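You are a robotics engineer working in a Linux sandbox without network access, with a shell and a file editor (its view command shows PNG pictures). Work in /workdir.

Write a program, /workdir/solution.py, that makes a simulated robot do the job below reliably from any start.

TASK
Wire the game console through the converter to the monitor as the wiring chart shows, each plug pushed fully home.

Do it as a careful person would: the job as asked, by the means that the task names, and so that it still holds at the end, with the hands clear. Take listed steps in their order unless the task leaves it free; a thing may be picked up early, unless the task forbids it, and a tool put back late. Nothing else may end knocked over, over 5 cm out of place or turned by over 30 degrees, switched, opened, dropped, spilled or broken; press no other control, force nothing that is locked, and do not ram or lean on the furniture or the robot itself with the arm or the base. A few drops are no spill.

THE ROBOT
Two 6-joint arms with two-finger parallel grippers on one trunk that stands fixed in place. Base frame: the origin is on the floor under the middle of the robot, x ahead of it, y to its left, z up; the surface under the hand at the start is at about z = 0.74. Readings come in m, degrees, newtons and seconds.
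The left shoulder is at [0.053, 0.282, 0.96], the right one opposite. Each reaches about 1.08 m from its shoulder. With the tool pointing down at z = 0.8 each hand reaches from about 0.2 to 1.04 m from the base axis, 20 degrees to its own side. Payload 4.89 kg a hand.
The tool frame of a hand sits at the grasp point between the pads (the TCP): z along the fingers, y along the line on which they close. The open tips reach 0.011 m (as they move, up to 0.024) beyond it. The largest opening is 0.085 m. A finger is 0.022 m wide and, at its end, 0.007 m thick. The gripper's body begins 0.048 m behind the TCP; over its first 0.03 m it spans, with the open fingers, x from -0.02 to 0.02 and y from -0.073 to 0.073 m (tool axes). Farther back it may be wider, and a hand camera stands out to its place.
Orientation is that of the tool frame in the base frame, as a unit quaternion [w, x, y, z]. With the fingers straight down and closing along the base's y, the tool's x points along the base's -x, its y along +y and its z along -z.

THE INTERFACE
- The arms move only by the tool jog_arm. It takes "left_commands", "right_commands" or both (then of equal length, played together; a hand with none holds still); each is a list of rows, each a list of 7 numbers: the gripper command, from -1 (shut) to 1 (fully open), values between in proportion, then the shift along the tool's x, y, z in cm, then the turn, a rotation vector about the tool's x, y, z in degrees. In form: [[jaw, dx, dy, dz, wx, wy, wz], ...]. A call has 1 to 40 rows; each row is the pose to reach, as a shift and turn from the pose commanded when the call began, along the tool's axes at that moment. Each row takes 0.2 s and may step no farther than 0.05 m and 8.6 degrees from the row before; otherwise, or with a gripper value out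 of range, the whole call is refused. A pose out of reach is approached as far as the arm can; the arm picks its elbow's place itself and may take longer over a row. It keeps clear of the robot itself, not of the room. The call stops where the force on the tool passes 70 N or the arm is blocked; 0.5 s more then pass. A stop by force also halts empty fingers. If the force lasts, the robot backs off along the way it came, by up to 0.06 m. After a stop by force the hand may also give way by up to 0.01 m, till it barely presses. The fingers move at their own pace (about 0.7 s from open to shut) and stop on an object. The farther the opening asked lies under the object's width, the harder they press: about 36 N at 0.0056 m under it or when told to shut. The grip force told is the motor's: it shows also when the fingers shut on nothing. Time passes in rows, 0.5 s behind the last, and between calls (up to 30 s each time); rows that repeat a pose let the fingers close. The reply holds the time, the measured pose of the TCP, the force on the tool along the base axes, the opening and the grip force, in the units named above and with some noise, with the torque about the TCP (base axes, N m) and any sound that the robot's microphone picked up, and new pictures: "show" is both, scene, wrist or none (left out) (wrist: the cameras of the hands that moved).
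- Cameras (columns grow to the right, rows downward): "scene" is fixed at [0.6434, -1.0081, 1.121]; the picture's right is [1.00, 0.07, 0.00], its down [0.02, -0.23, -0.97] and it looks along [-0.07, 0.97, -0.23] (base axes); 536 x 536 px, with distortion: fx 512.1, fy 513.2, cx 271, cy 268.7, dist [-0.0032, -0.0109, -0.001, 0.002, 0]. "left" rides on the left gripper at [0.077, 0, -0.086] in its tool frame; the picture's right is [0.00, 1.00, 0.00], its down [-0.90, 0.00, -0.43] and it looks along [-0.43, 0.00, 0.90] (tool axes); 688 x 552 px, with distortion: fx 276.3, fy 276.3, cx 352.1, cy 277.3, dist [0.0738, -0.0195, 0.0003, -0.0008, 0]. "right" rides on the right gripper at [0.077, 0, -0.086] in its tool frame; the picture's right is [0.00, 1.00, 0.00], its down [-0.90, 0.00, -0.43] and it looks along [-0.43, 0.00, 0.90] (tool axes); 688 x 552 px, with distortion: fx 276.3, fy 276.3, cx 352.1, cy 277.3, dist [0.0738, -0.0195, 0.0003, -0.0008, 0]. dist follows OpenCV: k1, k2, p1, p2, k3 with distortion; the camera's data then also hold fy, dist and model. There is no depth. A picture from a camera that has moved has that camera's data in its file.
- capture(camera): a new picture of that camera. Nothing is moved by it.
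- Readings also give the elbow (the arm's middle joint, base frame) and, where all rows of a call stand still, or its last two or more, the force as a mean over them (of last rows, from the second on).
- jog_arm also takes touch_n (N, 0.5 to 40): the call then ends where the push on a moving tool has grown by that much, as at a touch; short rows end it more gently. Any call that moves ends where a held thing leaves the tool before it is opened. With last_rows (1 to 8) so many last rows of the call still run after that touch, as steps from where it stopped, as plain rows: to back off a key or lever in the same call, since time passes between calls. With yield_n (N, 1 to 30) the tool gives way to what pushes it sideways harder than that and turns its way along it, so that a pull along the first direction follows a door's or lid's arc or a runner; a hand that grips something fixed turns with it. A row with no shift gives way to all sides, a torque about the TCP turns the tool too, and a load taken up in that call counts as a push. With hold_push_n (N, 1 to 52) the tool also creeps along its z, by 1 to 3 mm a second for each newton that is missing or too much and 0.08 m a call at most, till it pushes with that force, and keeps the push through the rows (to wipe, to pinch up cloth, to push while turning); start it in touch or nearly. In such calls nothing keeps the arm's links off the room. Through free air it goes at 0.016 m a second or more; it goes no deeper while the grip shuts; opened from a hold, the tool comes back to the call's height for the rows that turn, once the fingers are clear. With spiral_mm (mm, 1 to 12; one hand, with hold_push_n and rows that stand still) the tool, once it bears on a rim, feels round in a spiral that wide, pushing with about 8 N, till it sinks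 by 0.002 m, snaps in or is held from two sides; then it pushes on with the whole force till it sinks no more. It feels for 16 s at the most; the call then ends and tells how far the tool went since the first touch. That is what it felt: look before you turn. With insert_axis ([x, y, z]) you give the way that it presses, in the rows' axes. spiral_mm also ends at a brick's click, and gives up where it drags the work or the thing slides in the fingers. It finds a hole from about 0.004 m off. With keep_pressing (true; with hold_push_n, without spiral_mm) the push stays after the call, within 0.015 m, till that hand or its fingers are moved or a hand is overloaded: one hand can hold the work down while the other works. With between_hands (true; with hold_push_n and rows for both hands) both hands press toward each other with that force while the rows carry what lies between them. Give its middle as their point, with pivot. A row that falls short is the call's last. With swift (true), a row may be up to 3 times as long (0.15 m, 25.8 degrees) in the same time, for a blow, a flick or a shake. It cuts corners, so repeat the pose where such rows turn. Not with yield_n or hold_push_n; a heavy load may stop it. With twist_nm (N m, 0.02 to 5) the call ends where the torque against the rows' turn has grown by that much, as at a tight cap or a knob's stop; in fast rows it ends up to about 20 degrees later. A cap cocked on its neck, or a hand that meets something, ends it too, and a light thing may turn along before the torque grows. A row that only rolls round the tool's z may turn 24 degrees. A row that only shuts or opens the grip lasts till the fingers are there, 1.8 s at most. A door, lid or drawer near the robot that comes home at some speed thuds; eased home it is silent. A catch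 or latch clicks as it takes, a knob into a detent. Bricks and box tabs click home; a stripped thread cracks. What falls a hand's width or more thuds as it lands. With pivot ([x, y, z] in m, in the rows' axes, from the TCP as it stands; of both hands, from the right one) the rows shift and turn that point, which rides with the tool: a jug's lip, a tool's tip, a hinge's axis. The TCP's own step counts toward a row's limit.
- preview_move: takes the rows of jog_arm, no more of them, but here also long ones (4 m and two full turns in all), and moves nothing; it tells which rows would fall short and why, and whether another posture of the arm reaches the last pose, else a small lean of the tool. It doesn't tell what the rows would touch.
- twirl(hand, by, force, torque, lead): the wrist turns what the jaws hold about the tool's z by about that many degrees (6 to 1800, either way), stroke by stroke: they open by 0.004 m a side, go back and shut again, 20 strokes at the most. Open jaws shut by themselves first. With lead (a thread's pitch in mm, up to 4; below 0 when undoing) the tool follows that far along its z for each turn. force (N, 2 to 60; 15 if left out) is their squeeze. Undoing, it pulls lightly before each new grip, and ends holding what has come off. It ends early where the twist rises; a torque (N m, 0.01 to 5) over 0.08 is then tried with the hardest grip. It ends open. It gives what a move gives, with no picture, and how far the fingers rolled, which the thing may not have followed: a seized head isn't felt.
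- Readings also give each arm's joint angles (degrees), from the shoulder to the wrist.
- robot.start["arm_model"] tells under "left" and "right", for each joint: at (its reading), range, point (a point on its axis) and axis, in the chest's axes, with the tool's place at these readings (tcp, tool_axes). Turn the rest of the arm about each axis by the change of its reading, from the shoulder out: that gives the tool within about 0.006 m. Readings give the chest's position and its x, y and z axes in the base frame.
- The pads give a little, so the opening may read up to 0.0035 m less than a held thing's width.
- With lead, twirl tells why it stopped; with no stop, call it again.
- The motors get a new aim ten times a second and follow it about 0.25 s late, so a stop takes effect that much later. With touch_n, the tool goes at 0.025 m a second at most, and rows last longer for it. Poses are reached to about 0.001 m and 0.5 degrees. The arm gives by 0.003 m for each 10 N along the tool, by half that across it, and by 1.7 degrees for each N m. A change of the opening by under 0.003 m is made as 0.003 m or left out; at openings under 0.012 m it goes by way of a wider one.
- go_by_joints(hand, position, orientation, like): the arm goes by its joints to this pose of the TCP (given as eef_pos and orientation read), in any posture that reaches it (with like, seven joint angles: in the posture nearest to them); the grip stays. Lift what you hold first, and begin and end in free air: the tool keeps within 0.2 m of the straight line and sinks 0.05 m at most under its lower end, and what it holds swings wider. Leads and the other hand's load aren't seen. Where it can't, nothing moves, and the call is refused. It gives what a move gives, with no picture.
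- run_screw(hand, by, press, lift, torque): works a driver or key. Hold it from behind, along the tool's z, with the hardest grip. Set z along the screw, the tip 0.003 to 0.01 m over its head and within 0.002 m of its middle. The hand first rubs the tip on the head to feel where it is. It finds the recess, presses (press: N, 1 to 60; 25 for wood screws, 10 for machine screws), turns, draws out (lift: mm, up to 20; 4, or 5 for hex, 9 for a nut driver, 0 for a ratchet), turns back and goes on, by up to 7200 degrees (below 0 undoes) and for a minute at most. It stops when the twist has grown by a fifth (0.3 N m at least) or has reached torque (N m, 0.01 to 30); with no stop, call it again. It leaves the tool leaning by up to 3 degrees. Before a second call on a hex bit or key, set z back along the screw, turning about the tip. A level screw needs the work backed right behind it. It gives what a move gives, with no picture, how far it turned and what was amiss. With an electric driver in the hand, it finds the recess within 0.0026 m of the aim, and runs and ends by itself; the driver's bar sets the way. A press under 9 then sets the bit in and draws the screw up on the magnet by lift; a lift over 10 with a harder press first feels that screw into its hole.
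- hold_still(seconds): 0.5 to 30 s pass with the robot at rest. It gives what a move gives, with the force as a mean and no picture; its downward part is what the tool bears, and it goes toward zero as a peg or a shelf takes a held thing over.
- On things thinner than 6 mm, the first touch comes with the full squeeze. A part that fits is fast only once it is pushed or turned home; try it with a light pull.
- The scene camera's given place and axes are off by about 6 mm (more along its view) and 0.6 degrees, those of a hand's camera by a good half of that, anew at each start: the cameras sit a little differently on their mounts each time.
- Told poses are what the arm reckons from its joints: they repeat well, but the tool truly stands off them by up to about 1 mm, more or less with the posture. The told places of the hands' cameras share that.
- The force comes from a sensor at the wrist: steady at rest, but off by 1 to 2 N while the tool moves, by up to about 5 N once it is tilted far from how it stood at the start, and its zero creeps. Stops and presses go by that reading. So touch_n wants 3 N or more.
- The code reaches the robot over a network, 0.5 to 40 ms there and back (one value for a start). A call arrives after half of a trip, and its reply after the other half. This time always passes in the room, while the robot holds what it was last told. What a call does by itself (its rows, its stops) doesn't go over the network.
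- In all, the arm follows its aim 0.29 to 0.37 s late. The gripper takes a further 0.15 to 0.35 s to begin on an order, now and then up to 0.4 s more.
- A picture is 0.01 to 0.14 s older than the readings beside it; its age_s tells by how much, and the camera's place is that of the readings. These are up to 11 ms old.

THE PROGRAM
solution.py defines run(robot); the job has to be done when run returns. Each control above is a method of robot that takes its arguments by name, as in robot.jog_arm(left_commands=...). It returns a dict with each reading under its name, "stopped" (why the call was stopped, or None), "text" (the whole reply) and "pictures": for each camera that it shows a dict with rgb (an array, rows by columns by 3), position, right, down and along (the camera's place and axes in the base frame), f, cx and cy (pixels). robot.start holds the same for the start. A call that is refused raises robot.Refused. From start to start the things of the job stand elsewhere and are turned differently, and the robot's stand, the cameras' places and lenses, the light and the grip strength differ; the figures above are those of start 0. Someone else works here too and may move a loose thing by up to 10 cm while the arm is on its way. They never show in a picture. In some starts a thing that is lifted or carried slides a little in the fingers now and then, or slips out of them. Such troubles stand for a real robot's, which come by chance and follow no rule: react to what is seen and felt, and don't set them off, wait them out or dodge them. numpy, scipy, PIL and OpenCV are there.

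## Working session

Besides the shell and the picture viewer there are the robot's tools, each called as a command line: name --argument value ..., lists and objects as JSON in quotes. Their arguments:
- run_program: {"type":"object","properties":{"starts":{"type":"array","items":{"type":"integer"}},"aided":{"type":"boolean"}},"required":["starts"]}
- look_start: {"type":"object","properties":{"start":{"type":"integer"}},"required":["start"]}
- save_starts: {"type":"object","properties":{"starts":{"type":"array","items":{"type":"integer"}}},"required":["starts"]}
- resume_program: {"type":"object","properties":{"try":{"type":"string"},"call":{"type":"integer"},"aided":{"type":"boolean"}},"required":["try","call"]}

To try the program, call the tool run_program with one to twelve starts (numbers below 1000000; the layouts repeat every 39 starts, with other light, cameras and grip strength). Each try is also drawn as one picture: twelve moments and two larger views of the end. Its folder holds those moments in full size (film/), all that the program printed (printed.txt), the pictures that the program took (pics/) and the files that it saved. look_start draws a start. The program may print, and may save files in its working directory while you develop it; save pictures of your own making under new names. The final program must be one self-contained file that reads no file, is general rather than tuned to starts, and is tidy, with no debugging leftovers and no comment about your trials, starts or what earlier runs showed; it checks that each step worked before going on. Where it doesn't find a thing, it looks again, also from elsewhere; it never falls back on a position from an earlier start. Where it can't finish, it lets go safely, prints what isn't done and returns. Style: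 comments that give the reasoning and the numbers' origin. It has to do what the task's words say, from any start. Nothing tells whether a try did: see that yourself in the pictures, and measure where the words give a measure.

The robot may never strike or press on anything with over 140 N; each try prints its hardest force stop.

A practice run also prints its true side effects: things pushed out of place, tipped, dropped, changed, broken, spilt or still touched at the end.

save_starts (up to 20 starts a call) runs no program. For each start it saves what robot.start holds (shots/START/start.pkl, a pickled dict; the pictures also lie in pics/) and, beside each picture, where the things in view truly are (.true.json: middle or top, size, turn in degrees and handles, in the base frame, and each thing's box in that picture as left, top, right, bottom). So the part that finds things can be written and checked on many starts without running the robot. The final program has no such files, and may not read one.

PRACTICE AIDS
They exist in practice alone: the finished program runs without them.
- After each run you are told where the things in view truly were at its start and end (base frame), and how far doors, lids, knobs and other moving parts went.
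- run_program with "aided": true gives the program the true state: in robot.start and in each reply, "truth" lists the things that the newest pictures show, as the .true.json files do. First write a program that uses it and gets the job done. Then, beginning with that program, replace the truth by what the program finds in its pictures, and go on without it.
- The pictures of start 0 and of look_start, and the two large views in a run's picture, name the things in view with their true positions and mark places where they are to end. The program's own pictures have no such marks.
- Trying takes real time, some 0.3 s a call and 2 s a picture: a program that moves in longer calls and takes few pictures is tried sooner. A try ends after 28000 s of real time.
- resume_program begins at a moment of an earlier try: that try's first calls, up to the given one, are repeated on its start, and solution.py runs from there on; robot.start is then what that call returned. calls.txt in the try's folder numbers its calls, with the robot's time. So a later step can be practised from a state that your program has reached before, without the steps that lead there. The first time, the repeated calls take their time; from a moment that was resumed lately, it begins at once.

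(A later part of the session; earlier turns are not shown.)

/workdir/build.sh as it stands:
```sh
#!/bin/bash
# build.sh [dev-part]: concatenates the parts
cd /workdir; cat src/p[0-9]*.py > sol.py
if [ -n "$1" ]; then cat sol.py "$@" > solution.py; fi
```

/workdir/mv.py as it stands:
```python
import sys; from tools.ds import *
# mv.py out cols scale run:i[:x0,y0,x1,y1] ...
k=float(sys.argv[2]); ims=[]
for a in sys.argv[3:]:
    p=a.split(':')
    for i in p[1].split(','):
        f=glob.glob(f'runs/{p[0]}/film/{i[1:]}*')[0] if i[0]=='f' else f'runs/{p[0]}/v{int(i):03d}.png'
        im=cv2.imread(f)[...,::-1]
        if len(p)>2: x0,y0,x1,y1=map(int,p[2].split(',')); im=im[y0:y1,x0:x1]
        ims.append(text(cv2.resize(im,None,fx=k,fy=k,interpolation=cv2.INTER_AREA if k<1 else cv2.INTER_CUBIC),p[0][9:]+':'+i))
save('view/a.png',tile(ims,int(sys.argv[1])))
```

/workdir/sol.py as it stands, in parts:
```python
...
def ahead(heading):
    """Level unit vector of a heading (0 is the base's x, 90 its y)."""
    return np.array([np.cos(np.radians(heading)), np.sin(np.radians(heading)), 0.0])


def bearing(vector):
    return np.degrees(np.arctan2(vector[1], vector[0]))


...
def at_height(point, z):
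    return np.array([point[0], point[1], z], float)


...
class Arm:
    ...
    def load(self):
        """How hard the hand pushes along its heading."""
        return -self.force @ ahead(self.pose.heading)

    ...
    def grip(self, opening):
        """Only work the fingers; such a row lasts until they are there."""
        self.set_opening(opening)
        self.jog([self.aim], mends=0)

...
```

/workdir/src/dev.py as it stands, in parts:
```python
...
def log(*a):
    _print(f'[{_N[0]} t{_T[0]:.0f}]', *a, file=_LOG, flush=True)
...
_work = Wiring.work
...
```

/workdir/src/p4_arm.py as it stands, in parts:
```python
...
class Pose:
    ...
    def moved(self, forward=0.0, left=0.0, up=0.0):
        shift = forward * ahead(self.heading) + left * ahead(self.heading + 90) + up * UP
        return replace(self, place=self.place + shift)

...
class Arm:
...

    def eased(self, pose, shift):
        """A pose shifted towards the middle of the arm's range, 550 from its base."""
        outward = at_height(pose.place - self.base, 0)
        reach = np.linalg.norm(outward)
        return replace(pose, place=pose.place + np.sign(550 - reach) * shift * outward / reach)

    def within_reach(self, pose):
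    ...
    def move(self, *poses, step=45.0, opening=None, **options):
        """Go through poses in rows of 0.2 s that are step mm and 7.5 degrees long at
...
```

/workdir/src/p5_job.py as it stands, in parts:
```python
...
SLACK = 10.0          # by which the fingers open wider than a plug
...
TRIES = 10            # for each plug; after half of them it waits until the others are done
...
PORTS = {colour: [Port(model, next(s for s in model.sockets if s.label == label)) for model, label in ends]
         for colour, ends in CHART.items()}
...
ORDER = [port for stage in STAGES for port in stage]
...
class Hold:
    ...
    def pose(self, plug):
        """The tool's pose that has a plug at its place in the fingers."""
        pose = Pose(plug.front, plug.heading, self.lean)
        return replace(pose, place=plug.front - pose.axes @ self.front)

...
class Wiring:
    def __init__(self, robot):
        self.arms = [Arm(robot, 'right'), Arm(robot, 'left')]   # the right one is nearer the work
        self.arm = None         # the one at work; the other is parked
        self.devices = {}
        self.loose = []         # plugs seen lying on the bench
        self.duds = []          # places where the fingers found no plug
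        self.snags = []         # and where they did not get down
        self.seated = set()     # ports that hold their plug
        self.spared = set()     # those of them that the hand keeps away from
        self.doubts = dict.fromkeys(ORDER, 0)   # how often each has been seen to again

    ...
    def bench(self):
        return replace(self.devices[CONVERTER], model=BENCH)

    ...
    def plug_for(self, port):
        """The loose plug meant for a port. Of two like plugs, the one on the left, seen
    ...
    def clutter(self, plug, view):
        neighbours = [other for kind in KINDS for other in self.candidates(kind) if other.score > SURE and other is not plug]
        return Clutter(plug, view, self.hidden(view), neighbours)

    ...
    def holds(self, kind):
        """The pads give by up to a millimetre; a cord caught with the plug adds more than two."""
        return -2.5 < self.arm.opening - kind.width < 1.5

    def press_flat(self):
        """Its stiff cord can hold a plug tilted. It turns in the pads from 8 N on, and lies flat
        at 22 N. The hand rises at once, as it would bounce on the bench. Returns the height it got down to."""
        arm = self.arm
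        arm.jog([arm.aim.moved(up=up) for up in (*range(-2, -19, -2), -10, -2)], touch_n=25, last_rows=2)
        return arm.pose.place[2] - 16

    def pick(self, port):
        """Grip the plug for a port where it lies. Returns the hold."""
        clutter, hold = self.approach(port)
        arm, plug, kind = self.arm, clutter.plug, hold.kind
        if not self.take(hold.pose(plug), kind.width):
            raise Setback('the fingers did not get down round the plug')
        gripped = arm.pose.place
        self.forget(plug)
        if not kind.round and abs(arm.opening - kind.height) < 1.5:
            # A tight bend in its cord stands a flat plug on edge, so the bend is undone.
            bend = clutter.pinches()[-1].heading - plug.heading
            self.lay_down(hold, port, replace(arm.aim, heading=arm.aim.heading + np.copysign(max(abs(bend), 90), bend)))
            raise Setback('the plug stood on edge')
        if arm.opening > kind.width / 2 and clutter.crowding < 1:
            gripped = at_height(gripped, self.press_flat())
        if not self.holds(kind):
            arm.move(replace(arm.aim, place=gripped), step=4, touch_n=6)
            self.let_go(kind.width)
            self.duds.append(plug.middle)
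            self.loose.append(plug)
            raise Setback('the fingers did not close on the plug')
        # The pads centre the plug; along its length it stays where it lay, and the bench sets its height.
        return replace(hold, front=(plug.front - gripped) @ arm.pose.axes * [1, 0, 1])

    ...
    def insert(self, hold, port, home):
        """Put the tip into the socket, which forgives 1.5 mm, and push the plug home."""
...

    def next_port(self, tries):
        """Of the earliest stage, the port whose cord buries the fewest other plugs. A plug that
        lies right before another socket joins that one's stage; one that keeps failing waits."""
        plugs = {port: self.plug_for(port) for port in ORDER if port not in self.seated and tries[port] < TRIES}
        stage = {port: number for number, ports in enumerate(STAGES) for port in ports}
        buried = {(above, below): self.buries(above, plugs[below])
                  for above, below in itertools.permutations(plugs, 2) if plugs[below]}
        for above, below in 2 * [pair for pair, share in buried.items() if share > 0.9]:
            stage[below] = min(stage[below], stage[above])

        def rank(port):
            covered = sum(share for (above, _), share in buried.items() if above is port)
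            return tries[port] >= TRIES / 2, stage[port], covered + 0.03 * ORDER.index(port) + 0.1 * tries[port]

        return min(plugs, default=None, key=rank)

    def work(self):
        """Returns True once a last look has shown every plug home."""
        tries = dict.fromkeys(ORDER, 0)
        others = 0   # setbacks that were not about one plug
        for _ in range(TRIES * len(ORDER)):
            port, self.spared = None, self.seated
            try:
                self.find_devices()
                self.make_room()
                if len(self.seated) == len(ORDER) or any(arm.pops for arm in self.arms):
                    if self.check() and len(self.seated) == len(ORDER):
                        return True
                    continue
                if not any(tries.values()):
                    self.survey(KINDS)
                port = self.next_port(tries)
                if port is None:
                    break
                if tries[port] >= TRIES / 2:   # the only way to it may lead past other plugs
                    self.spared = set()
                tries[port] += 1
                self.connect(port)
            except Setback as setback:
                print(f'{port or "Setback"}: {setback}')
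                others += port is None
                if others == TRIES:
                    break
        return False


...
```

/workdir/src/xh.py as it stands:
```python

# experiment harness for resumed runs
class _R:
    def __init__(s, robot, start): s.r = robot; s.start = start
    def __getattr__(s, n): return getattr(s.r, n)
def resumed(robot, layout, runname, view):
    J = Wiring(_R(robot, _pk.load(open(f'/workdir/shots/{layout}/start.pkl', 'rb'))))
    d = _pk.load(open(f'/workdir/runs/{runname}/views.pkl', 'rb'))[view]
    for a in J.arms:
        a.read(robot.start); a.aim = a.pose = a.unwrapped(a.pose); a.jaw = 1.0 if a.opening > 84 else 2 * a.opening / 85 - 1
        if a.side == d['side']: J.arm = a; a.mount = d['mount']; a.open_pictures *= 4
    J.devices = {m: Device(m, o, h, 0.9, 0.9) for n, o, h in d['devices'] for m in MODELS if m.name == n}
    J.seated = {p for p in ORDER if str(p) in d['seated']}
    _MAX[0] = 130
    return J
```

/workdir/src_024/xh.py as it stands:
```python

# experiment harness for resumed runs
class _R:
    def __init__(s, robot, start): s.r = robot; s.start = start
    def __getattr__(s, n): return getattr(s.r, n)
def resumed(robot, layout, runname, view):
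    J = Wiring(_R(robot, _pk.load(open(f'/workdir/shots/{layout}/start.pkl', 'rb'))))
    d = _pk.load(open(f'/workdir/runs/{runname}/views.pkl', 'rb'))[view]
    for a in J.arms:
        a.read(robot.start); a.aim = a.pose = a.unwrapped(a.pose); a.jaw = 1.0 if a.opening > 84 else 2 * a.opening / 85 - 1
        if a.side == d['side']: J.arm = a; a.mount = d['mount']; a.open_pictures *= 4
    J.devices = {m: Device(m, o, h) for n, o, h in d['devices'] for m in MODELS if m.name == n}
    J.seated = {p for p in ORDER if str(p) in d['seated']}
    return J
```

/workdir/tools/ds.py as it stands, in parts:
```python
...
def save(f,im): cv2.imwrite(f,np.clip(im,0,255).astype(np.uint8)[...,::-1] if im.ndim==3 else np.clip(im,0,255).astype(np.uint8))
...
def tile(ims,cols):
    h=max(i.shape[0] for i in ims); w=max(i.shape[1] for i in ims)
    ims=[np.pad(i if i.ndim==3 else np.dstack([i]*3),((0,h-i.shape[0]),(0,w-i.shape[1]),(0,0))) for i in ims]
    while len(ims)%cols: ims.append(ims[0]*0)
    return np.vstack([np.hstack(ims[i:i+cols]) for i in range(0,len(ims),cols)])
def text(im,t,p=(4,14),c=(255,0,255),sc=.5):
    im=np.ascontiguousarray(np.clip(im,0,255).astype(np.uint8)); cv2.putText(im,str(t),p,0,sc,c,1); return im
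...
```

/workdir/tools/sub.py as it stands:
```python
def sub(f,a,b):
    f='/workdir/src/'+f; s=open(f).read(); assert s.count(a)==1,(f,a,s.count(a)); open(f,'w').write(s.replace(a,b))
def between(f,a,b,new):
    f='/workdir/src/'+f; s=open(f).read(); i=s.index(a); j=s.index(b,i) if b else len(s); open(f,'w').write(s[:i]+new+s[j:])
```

```bash
cd /workdir && cat > /tmp/e8.py <<'EOF'
import sys; sys.path.insert(0,'/workdir/tools')
from sub import *
f='p5_job.py'
between(f,"    def press_flat(self):","    def pick(self, port):","")
sub(f,'''        if arm.opening > kind.width / 2 and clutter.crowding < 1:
            gripped = at_height(gripped, self.press_flat())
        if not self.holds(kind):
            arm.move(replace(arm.aim, place=gripped), step=4, touch_n=6)
''','''        if arm.opening > kind.width / 2 and clutter.crowding < 1 and arm.reach(arm.pose) > 350:
            # Its stiff cord can hold a plug tilted. It turns in the pads from 8 N on, and lies
            # flat at 22 N. A folded arm is too stiff for this: it would bounce on the bench.
            arm.move(arm.aim.moved(up=-18), step=2, touch_n=25)
            gripped = at_height(gripped, arm.pose.place[2])
        if not self.holds(kind):
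''')
sub('p4_arm.py','''    def eased(self, pose, shift):
        """A pose shifted towards the middle of the arm's range, 550 from its base."""
        outward = at_height(pose.place - self.base, 0)
        reach = np.linalg.norm(outward)
        return replace(pose, place=pose.place + np.sign(550 - reach) * shift * outward / reach)
''','''    def reach(self, pose):
        return np.linalg.norm((pose.place - self.base)[:2])

    def eased(self, pose, shift):
        """A pose shifted towards the middle of the arm's range, 550 from its base."""
        outward = ahead(bearing(pose.place - self.base))
        return replace(pose, place=pose.place + np.sign(550 - self.reach(pose)) * shift * outward)
''')
EOF
python /tmp/e8.py; cat > src/x9.py <<'EOF'
def _run(robot):
    J = resumed(robot, 27, '031_start66', 10); _MAX[0] = 70
    log(_work(J))
EOF
./build.sh src/dev.py src/xh.py src/x9.py; grep -n "next_port" runs/031_start66/log.txt | head -5
```

```text
5:[2 t521] next_port  -> monitor INPUT B
39:[23 t565] next_port  -> monitor INPUT B
63:[36 t597] next_port  -> monitor INPUT B
102:[60 t656] next_port  -> monitor INPUT B
135:[79 t704] next_port  -> monitor INPUT B
```

resume_program --try "031_start66" --call 269

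```text
start 66: the program ran to its end; ended at 823 s after 71 calls; force stops 0; side effects: none; picture: runs/033_start66/film.png
truly, at the start (base frame, m): video lead middle [0.647, 0.132, 0.743]; video lead plug middle [0.644, -0.008, 0.747], turned -168.0 degrees; video lead plug middle [0.706, 0.005, 0.747], turned -168.0 degrees; sound lead middle [0.583, -0.051, 0.742]; sound lead plug middle [0.68, -0.252, 0.746], turned -148.0 degrees; sound lead plug middle [0.718, -0.229, 0.746], turned -148.0 degrees; power lead middle [0.747, -0.181, 0.743]; power lead plug middle [0.638, -0.117, 0.746], turned 51.0 degrees; power lead plug middle [0.666, -0.084, 0.745], turned 50.0 degrees; screen lead middle [0.913, -0.133, 0.742]; screen lead plug middle [0.775, -0.104, 0.745], turned 69.0 degrees; screen lead plug middle [0.79, -0.063, 0.745], turned 69.0 degrees; game console middle [0.73, 0.276, 0.774], turned -51.0 degrees; light switch rocker middle [0.908, 0.342, 1.193], turned to 7.0 degrees (shut -7.0, open 7.0); door lever middle [0.644, 0.66, 1.021], turned to -0.0 degrees (shut 0.0, open 40.0)
truly, at the end (base frame, m): video lead middle [0.644, 0.129, 0.751]; video lead plug middle [0.72, 0.046, 0.774], turned -45.0 degrees; video lead plug middle [0.677, 0.163, 0.775], turned -48.0 degrees; sound lead middle [0.715, -0.092, 0.75]; sound lead plug middle [1.025, -0.17, 0.774], turned -41.0 degrees; sound lead plug middle [0.64, 0.216, 0.774], turned -49.0 degrees; power lead middle [0.757, -0.119, 0.756]; power lead plug middle [0.762, 0.01, 0.774], turned -45.0 degrees; power lead plug middle [0.897, -0.062, 0.774], turned -41.0 degrees; screen lead middle [0.848, -0.109, 0.749]; screen lead plug middle [0.796, -0.024, 0.774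], turned -45.0 degrees; screen lead plug middle [0.877, -0.201, 0.753], turned -97.0 degrees; rig monitor middle [1.019, -0.049, 0.852], turned -41.0 degrees; door lever middle [0.644, 0.66, 1.021], turned to -0.0 degrees (shut 0.0, open 40.0); door middle [0.44, 0.864, 0.999], turned to 0.0 degrees (shut 0.0, open 100.0)
truly, parts that move: light switch rocker turns from -7 (shut) to 7 (open) degrees: 7 at the start, 7 to 7 on the way, 7 at the end; door lever turns from 0 (shut) to 40 (open) degrees: -0 at the start, -0 to -0 on the way, -0 at the end; door turns from 0 (shut) to 100 (open) degrees: 0 at the start, 0 to 0 on the way, 0 at the end
elf.let_go(max(width, arm.opening))
    ~~~~~~~~~~~^^^^^^^^^^^^^^^^^^^^^^^^^
  File "solution.py", line 1461, in let_go
    self.arm.move(self.arm.aim.moved(-3, 0, 60), step=20)
    ~~~~~~~~~~~~~^^^^^^^^^^^^^^^^^^^^^^^^^^^^^^^^^^^^^^^^
  File "solution.py", line 804, in move
    if not self.jog(path[:count] + [path[count - 1]], **options):
           ~~~~~~~~^^^^^^^^^^^^^^^^^^^^^^^^^^^^^^^^^^^^^^^^^^^^^
  File "solution.py", line 1769, in _jog2
    if _N[0] > _MAX[0]: raise RuntimeError('too many calls')
                        ^^^^^^^^^^^^^^^^^^^^^^^^^^^^^^^^^^^^
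RuntimeError: too many calls

t 823.4 seated 7
```

```bash
cd /workdir; ./sm '033*' | cut -c1-900; ./lg 033_start66 0 70 150 | grep -v "note_plugs\|clutter\|VIEW" | grep -v "^\[[0-9]*\] r [0-9]* P" | cut -c1-150 | head -30
```

```text
66(27):  |3 moni.INPUT v1 nosnap jabF jabF c61 [plug did not go home] |30 moni.INPUT v4 c200 [plug slipped in fingers] + |60 moni.INPUT v10 v11 c81 FETCH if _N[0] > _MAX[0]: raise RuntimeError('too many calls') RuntimeError: too many calls
[3] next_port -> monitor INPUT B
[5] approach -> (<screen [910,-327.6] h-29 s0.84> H(screen l10 [-14,0,25.6]))
[7] r 5 T7 P[893,-318,767.7] h-28.9 l10.0 F [0,0,0.0] w 30.8 
[9] r 10 T25 P[894,-317,766.1] h-29.1 l10.8 F [-0,0,2.8] w 22.0 TOUCH
[9] pick -> H(screen l10 [-14,0,23.8])
[10] r 3 T7 P[894,-317,823.9] h-29.1 l10.7 F [0,0,-0.9] w 22.0 
[11] r 12 T7 P[936,-174,839.4] h45.5 l12.0 F [0,-0,-0.8] w 21.6 
[12] offset -> (0.47 4.81 0.68)
[12] refit <monitor [950,-118.7] h45.8 s0.90 v0.90> -> True <monitor [950,-118.0] h45.2 s0.97 v0.55>
[12] aim_at -> P[957,-150,795.2] h45.2 l10.0
[15] r 9 T25 P[960,-151,795.6] h45.1 l9.8 F [-19,-2,3.8] w 21.6 
[15] push -> False
[18] jab -> False
[21] jab -> False
[24] r 2 T10 P[951,-157,824.6] h45.1 l10.9 F [0,-0,-1.1] w 21.6 
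[25] r 13 T10 P[931,-213,836.1] h-29.0 l10.8 F [0,0,-0.2] w 21.6 
[27] r 7 T10 P[902,-330,791.6] h-29.1 l10.1 F [0,0,-0.1] w 21.2 
[28] r 8 T6 P[902,-330,766.4] h-29.1 l10.1 F [0,-0,0.0] w 21.2 
[30] lay_down -> None
[30] PRINT monitor INPUT B: the plug did not go home
[30] next_port -> monitor INPUT B
[32] approach -> (<screen [919,-337.6] h-18 s0.87> H(screen l10 [-14,0,25.6]))
[34] r 5 T7 P[901,-331,768.1] h-18.1 l10.0 F [0,0,-0.5] w 30.8 
[36] r 10 T25 P[902,-330,765.9] h-17.9 l10.7 F [0,-0,2.6] w 22.0 TOUCH
[36] pick -> H(screen l10 [-15,-0,23.6])
[37] r 3 T7 P[903,-330,824.0] h-17.9 l10.6 F [0,0,-0.5] w 22.0 
[38] r 11 T7 P[936,-172,839.5] h45.0 l11.8 F [0,-0,-0.4] w 22.0 
[39] offset -> (0.47 7.43 0.54)
[40] r 11 T10 P[924,-227,835.4] h-17.9 l10.7 F [0,0,-0.2] w 21.6 
[42] r 6 T10 P[922,-277,791.0] h-17.9 l10.0 F [-0,0,-0.1] w 21.6 
```

```bash
cd /workdir && python mv.py 6 1.5 033_start66:1,2,4,5,7,8:280,160,420,340; cp view/a.png view/b.png; python mv.py 6 1.5 028_start105:12,13,21 028_start78:15 028_start44:12,20:280,160,420,340 2>/dev/null; python - <<'EOF'
import cv2,numpy as np,pickle,glob,os
from tools.ds import *
ims=[]
for run in ('028_start105','028_start78','028_start44'):
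    V=load(f'runs/{run}/views.pkl')
    for i,d in enumerate(V):
        if d['by']=='aim_at' and 19<d['w']<23: ims.append(text(cv2.resize(cv2.imread(f'runs/{run}/v{i:03d}.png')[160:340,280:420,::-1],None,fx=1.5,fy=1.5,interpolation=cv2.INTER_CUBIC),f'{run[9:]}:{i}'))
b=cv2.imread('view/b.png')[...,::-1]; a=tile(ims[:6],6)
save('view/a.png',np.vstack([b,a])*1.5)
EOF
```

```text
(no output)
```

View /workdir/view/a.png

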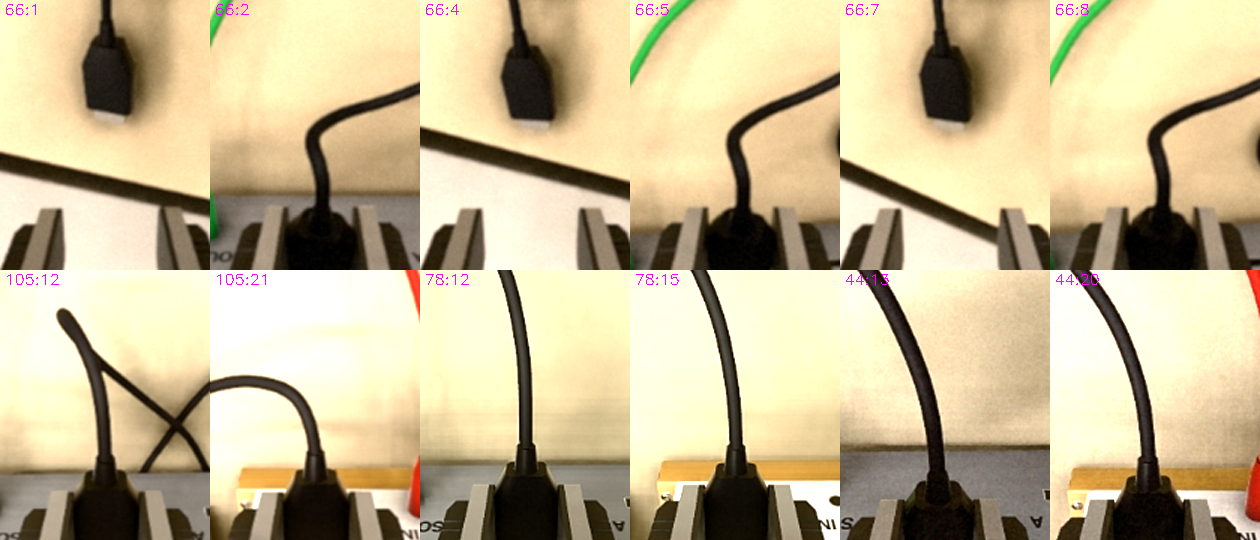

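```bash
cd /workdir && cat > /tmp/e9.py <<'EOF'
import sys; sys.path.insert(0,'/workdir/tools')
from sub import *
f='p5_job.py'
sub(f,"    def pick(self, port):",'''    def press_flat(self, kind, grips):
        """Its stiff cord can hold a plug tilted. Pressed onto the bench, it turns in the pads from 8 N on
        and lies flat at 22 N. If the fingertips meet the bench first, it can be gripped again higher up."""
        arm = self.arm
        grasp, level = arm.aim, arm.pose.place[2]
        for remaining in reversed(range(grips)):
            arm.move(arm.aim.moved(up=-18), step=2, touch_n=25)
            sunk = level - arm.pose.place[2]
            if sunk < 1.5 or not remaining:
                return
            grasp = grasp.moved(up=1.5 * sunk)
            arm.grip(kind.width + SLACK)
            arm.move(grasp)
            arm.grip(0)

    def pick(self, port):''')
between(f,"        if arm.opening > kind.width / 2 and clutter.crowding < 1 and","        if not self.holds(kind):",'''        # A folded arm is too stiff for the press: it would bounce on the bench.
        if arm.opening > kind.width / 2 and clutter.crowding < 1 and arm.reach(arm.pose) > 350:
            self.press_flat(kind, 4 if self.tries[port] > 1 else 1)
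            gripped = at_height(gripped, arm.pose.place[2])
''')
sub(f,"        self.doubts = dict","        self.tries = dict.fromkeys(ORDER, 0)    # how often each port's plug has been gone for\n        self.doubts = dict")
sub(f,"def next_port(self, tries):","def next_port(self):")
sub(f,"        plugs = {port: self.plug_for(port) for port in ORDER if port not in self.seated and tries","        tries = self.tries\n        plugs = {port: self.plug_for(port) for port in ORDER if port not in self.seated and tries")
sub(f,'''        tries = dict.fromkeys(ORDER, 0)
        others''','''        others''')
sub(f,"if not any(tries.values()):","if not any(self.tries.values()):")
sub(f,"self.next_port(tries)","self.next_port()")
sub(f,"                if tries[port] >= TRIES / 2:","                if self.tries[port] >= TRIES / 2:")
sub(f,"                tries[port] += 1","                self.tries[port] += 1")
EOF
python /tmp/e9.py; cat > src/x9.py <<'EOF'
def _run(robot):
    J = resumed(robot, 27, '031_start66', 10); _MAX[0] = 60
    J.tries[PORTS['black'][1]] = 1
    log(_work(J))
EOF
./build.sh src/dev.py src/xh.py src/x9.py
```

```text
(no output)
```

resume_program --try "031_start66" --call 269

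```text
start 66: the program ran to its end; ended at 733 s after 38 calls; force stops 0; side effects: none; picture: runs/034_start66/film.png
truly, at the start (base frame, m): video lead middle [0.647, 0.132, 0.743]; video lead plug middle [0.644, -0.008, 0.747], turned -168.0 degrees; video lead plug middle [0.706, 0.005, 0.747], turned -168.0 degrees; sound lead middle [0.583, -0.051, 0.742]; sound lead plug middle [0.68, -0.252, 0.746], turned -148.0 degrees; sound lead plug middle [0.718, -0.229, 0.746], turned -148.0 degrees; power lead middle [0.747, -0.181, 0.743]; power lead plug middle [0.638, -0.117, 0.746], turned 51.0 degrees; power lead plug middle [0.666, -0.084, 0.745], turned 50.0 degrees; screen lead middle [0.913, -0.133, 0.742]; screen lead plug middle [0.775, -0.104, 0.745], turned 69.0 degrees; screen lead plug middle [0.79, -0.063, 0.745], turned 69.0 degrees; game console middle [0.73, 0.276, 0.774], turned -51.0 degrees; light switch rocker middle [0.908, 0.342, 1.193], turned to 7.0 degrees (shut -7.0, open 7.0); door lever middle [0.644, 0.66, 1.021], turned to -0.0 degrees (shut 0.0, open 40.0)
truly, at the end (base frame, m): video lead middle [0.644, 0.129, 0.751]; video lead plug middle [0.72, 0.046, 0.774], turned -45.0 degrees; video lead plug middle [0.677, 0.163, 0.775], turned -48.0 degrees; sound lead middle [0.71, -0.095, 0.75]; sound lead plug middle [1.02, -0.173, 0.774], turned -42.0 degrees; sound lead plug middle [0.64, 0.216, 0.774], turned -49.0 degrees; power lead middle [0.754, -0.119, 0.756]; power lead plug middle [0.762, 0.01, 0.774], turned -45.0 degrees; power lead plug middle [0.893, -0.063, 0.774], turned -42.0 degrees; screen lead middle [0.865, -0.104, 0.75]; screen lead plug middle [0.796, -0.024, 0.774],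 turned -45.0 degrees; screen lead plug middle [0.976, -0.138, 0.774], turned -42.0 degrees; rig monitor middle [1.015, -0.052, 0.852], turned -42.0 degrees; door lever middle [0.644, 0.66, 1.021], turned to -0.0 degrees (shut 0.0, open 40.0); door middle [0.44, 0.864, 0.999], turned to 0.0 degrees (shut 0.0, open 100.0); mug middle [1.294, -0.205, 0.787], turned 175.0 degrees
truly, parts that move: light switch rocker turns from -7 (shut) to 7 (open) degrees: 7 at the start, 7 to 7 on the way, 7 at the end; door lever turns from 0 (shut) to 40 (open) degrees: -0 at the start, -0 to -0 on the way, -0 at the end; door turns from 0 (shut) to 100 (open) degrees: 0 at the start, 0 to 0 on the way, 0 at the end
t 732.7 seated 8
```

```bash
cd /workdir; ./sm '034*' | cut -c1-900; ./lg 034_start66 0 70 150 | grep -v "note_plugs\|clutter\|VIEW" | grep -v "^\[[0-9]*\] r [0-9]* P" | cut -c1-150 | head -30
```

```text
66(27):  |0 moni.INPUT v1 nosnap jabF jabT checkT
[0] next_port -> monitor INPUT B
[5] approach -> (<screen [910,-327.2] h-29 s0.85> H(screen l10 [-14,0,25.6]))
[7] r 5 T7 P[893,-317,768.2] h-28.9 l9.8 F [-0,0,-0.1] w 30.8 
[9] r 10 T25 P[895,-316,766.0] h-28.9 l10.8 F [-0,-0,2.3] w 22.0 TOUCH
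[13] r 10 T25 P[895,-317,766.0] h-29.1 l10.6 F [0,0,0.3] w 21.6 TOUCH
[17] r 10 T25 P[894,-315,767.6] h-29.1 l10.5 F [-6,1,18.7] w 21.6 
[17] pick -> H(screen l10 [-15,0,25.3])
[18] r 3 T7 P[894,-317,825.4] h-29.1 l9.9 F [0,0,-0.8] w 21.6 
[19] r 12 T7 P[935,-173,841.6] h45.9 l12.1 F [0,-0,-1.1] w 21.6 
[20] offset -> (0.55 2.87 0.34)
[20] refit <monitor [950,-118.7] h45.8 s0.90 v0.90> -> True <monitor [950,-117.9] h45.3 s0.97 v0.55>
[20] aim_at -> P[956,-151,796.6] h45.3 l10.0
[23] r 9 T25 P[960,-150,795.5] h45.2 l9.9 F [-18,-2,-0.6] w 21.2 
[23] push -> False
[26] jab -> False
[29] jab -> True
[34] refit <console [652,216.6] h40.8 s0.90 v0.90> -> True <console [654,218.6] h40.9 s0.94 v0.90>
[34] offset -> (0.92 1.09 -0.75)
[34] offset -> (0.81 -0.53 -0.01)
[36] refit <converter [767,24.4] h45.2 s0.90 v0.90> -> True <converter [768,24.3] h44.9 s0.93 v0.98>
[36] offset -> (0.93 0.30 -0.19)
[36] offset -> (0.85 -1.00 -0.26)
[36] offset -> (0.77 -0.04 -0.32)
[38] refit <monitor [965,-102.7] h45.3 s0.97 v0.55> -> True <monitor [965,-107.8] h48.1 s0.97 v0.84>
[38] offset -> (0.83 -0.39 -0.27)
[38] offset -> (0.78 0.53 0.12)
[38] offset -> (0.90 0.25 0.04)
[38] check -> True
[38] True
```

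```bash
cd /workdir && ./build.sh src/dev.py && python -c "import sol" && rm -rf runs/030_start66/v*.png runs/030_start66/pics
```

```text
(no output)
```

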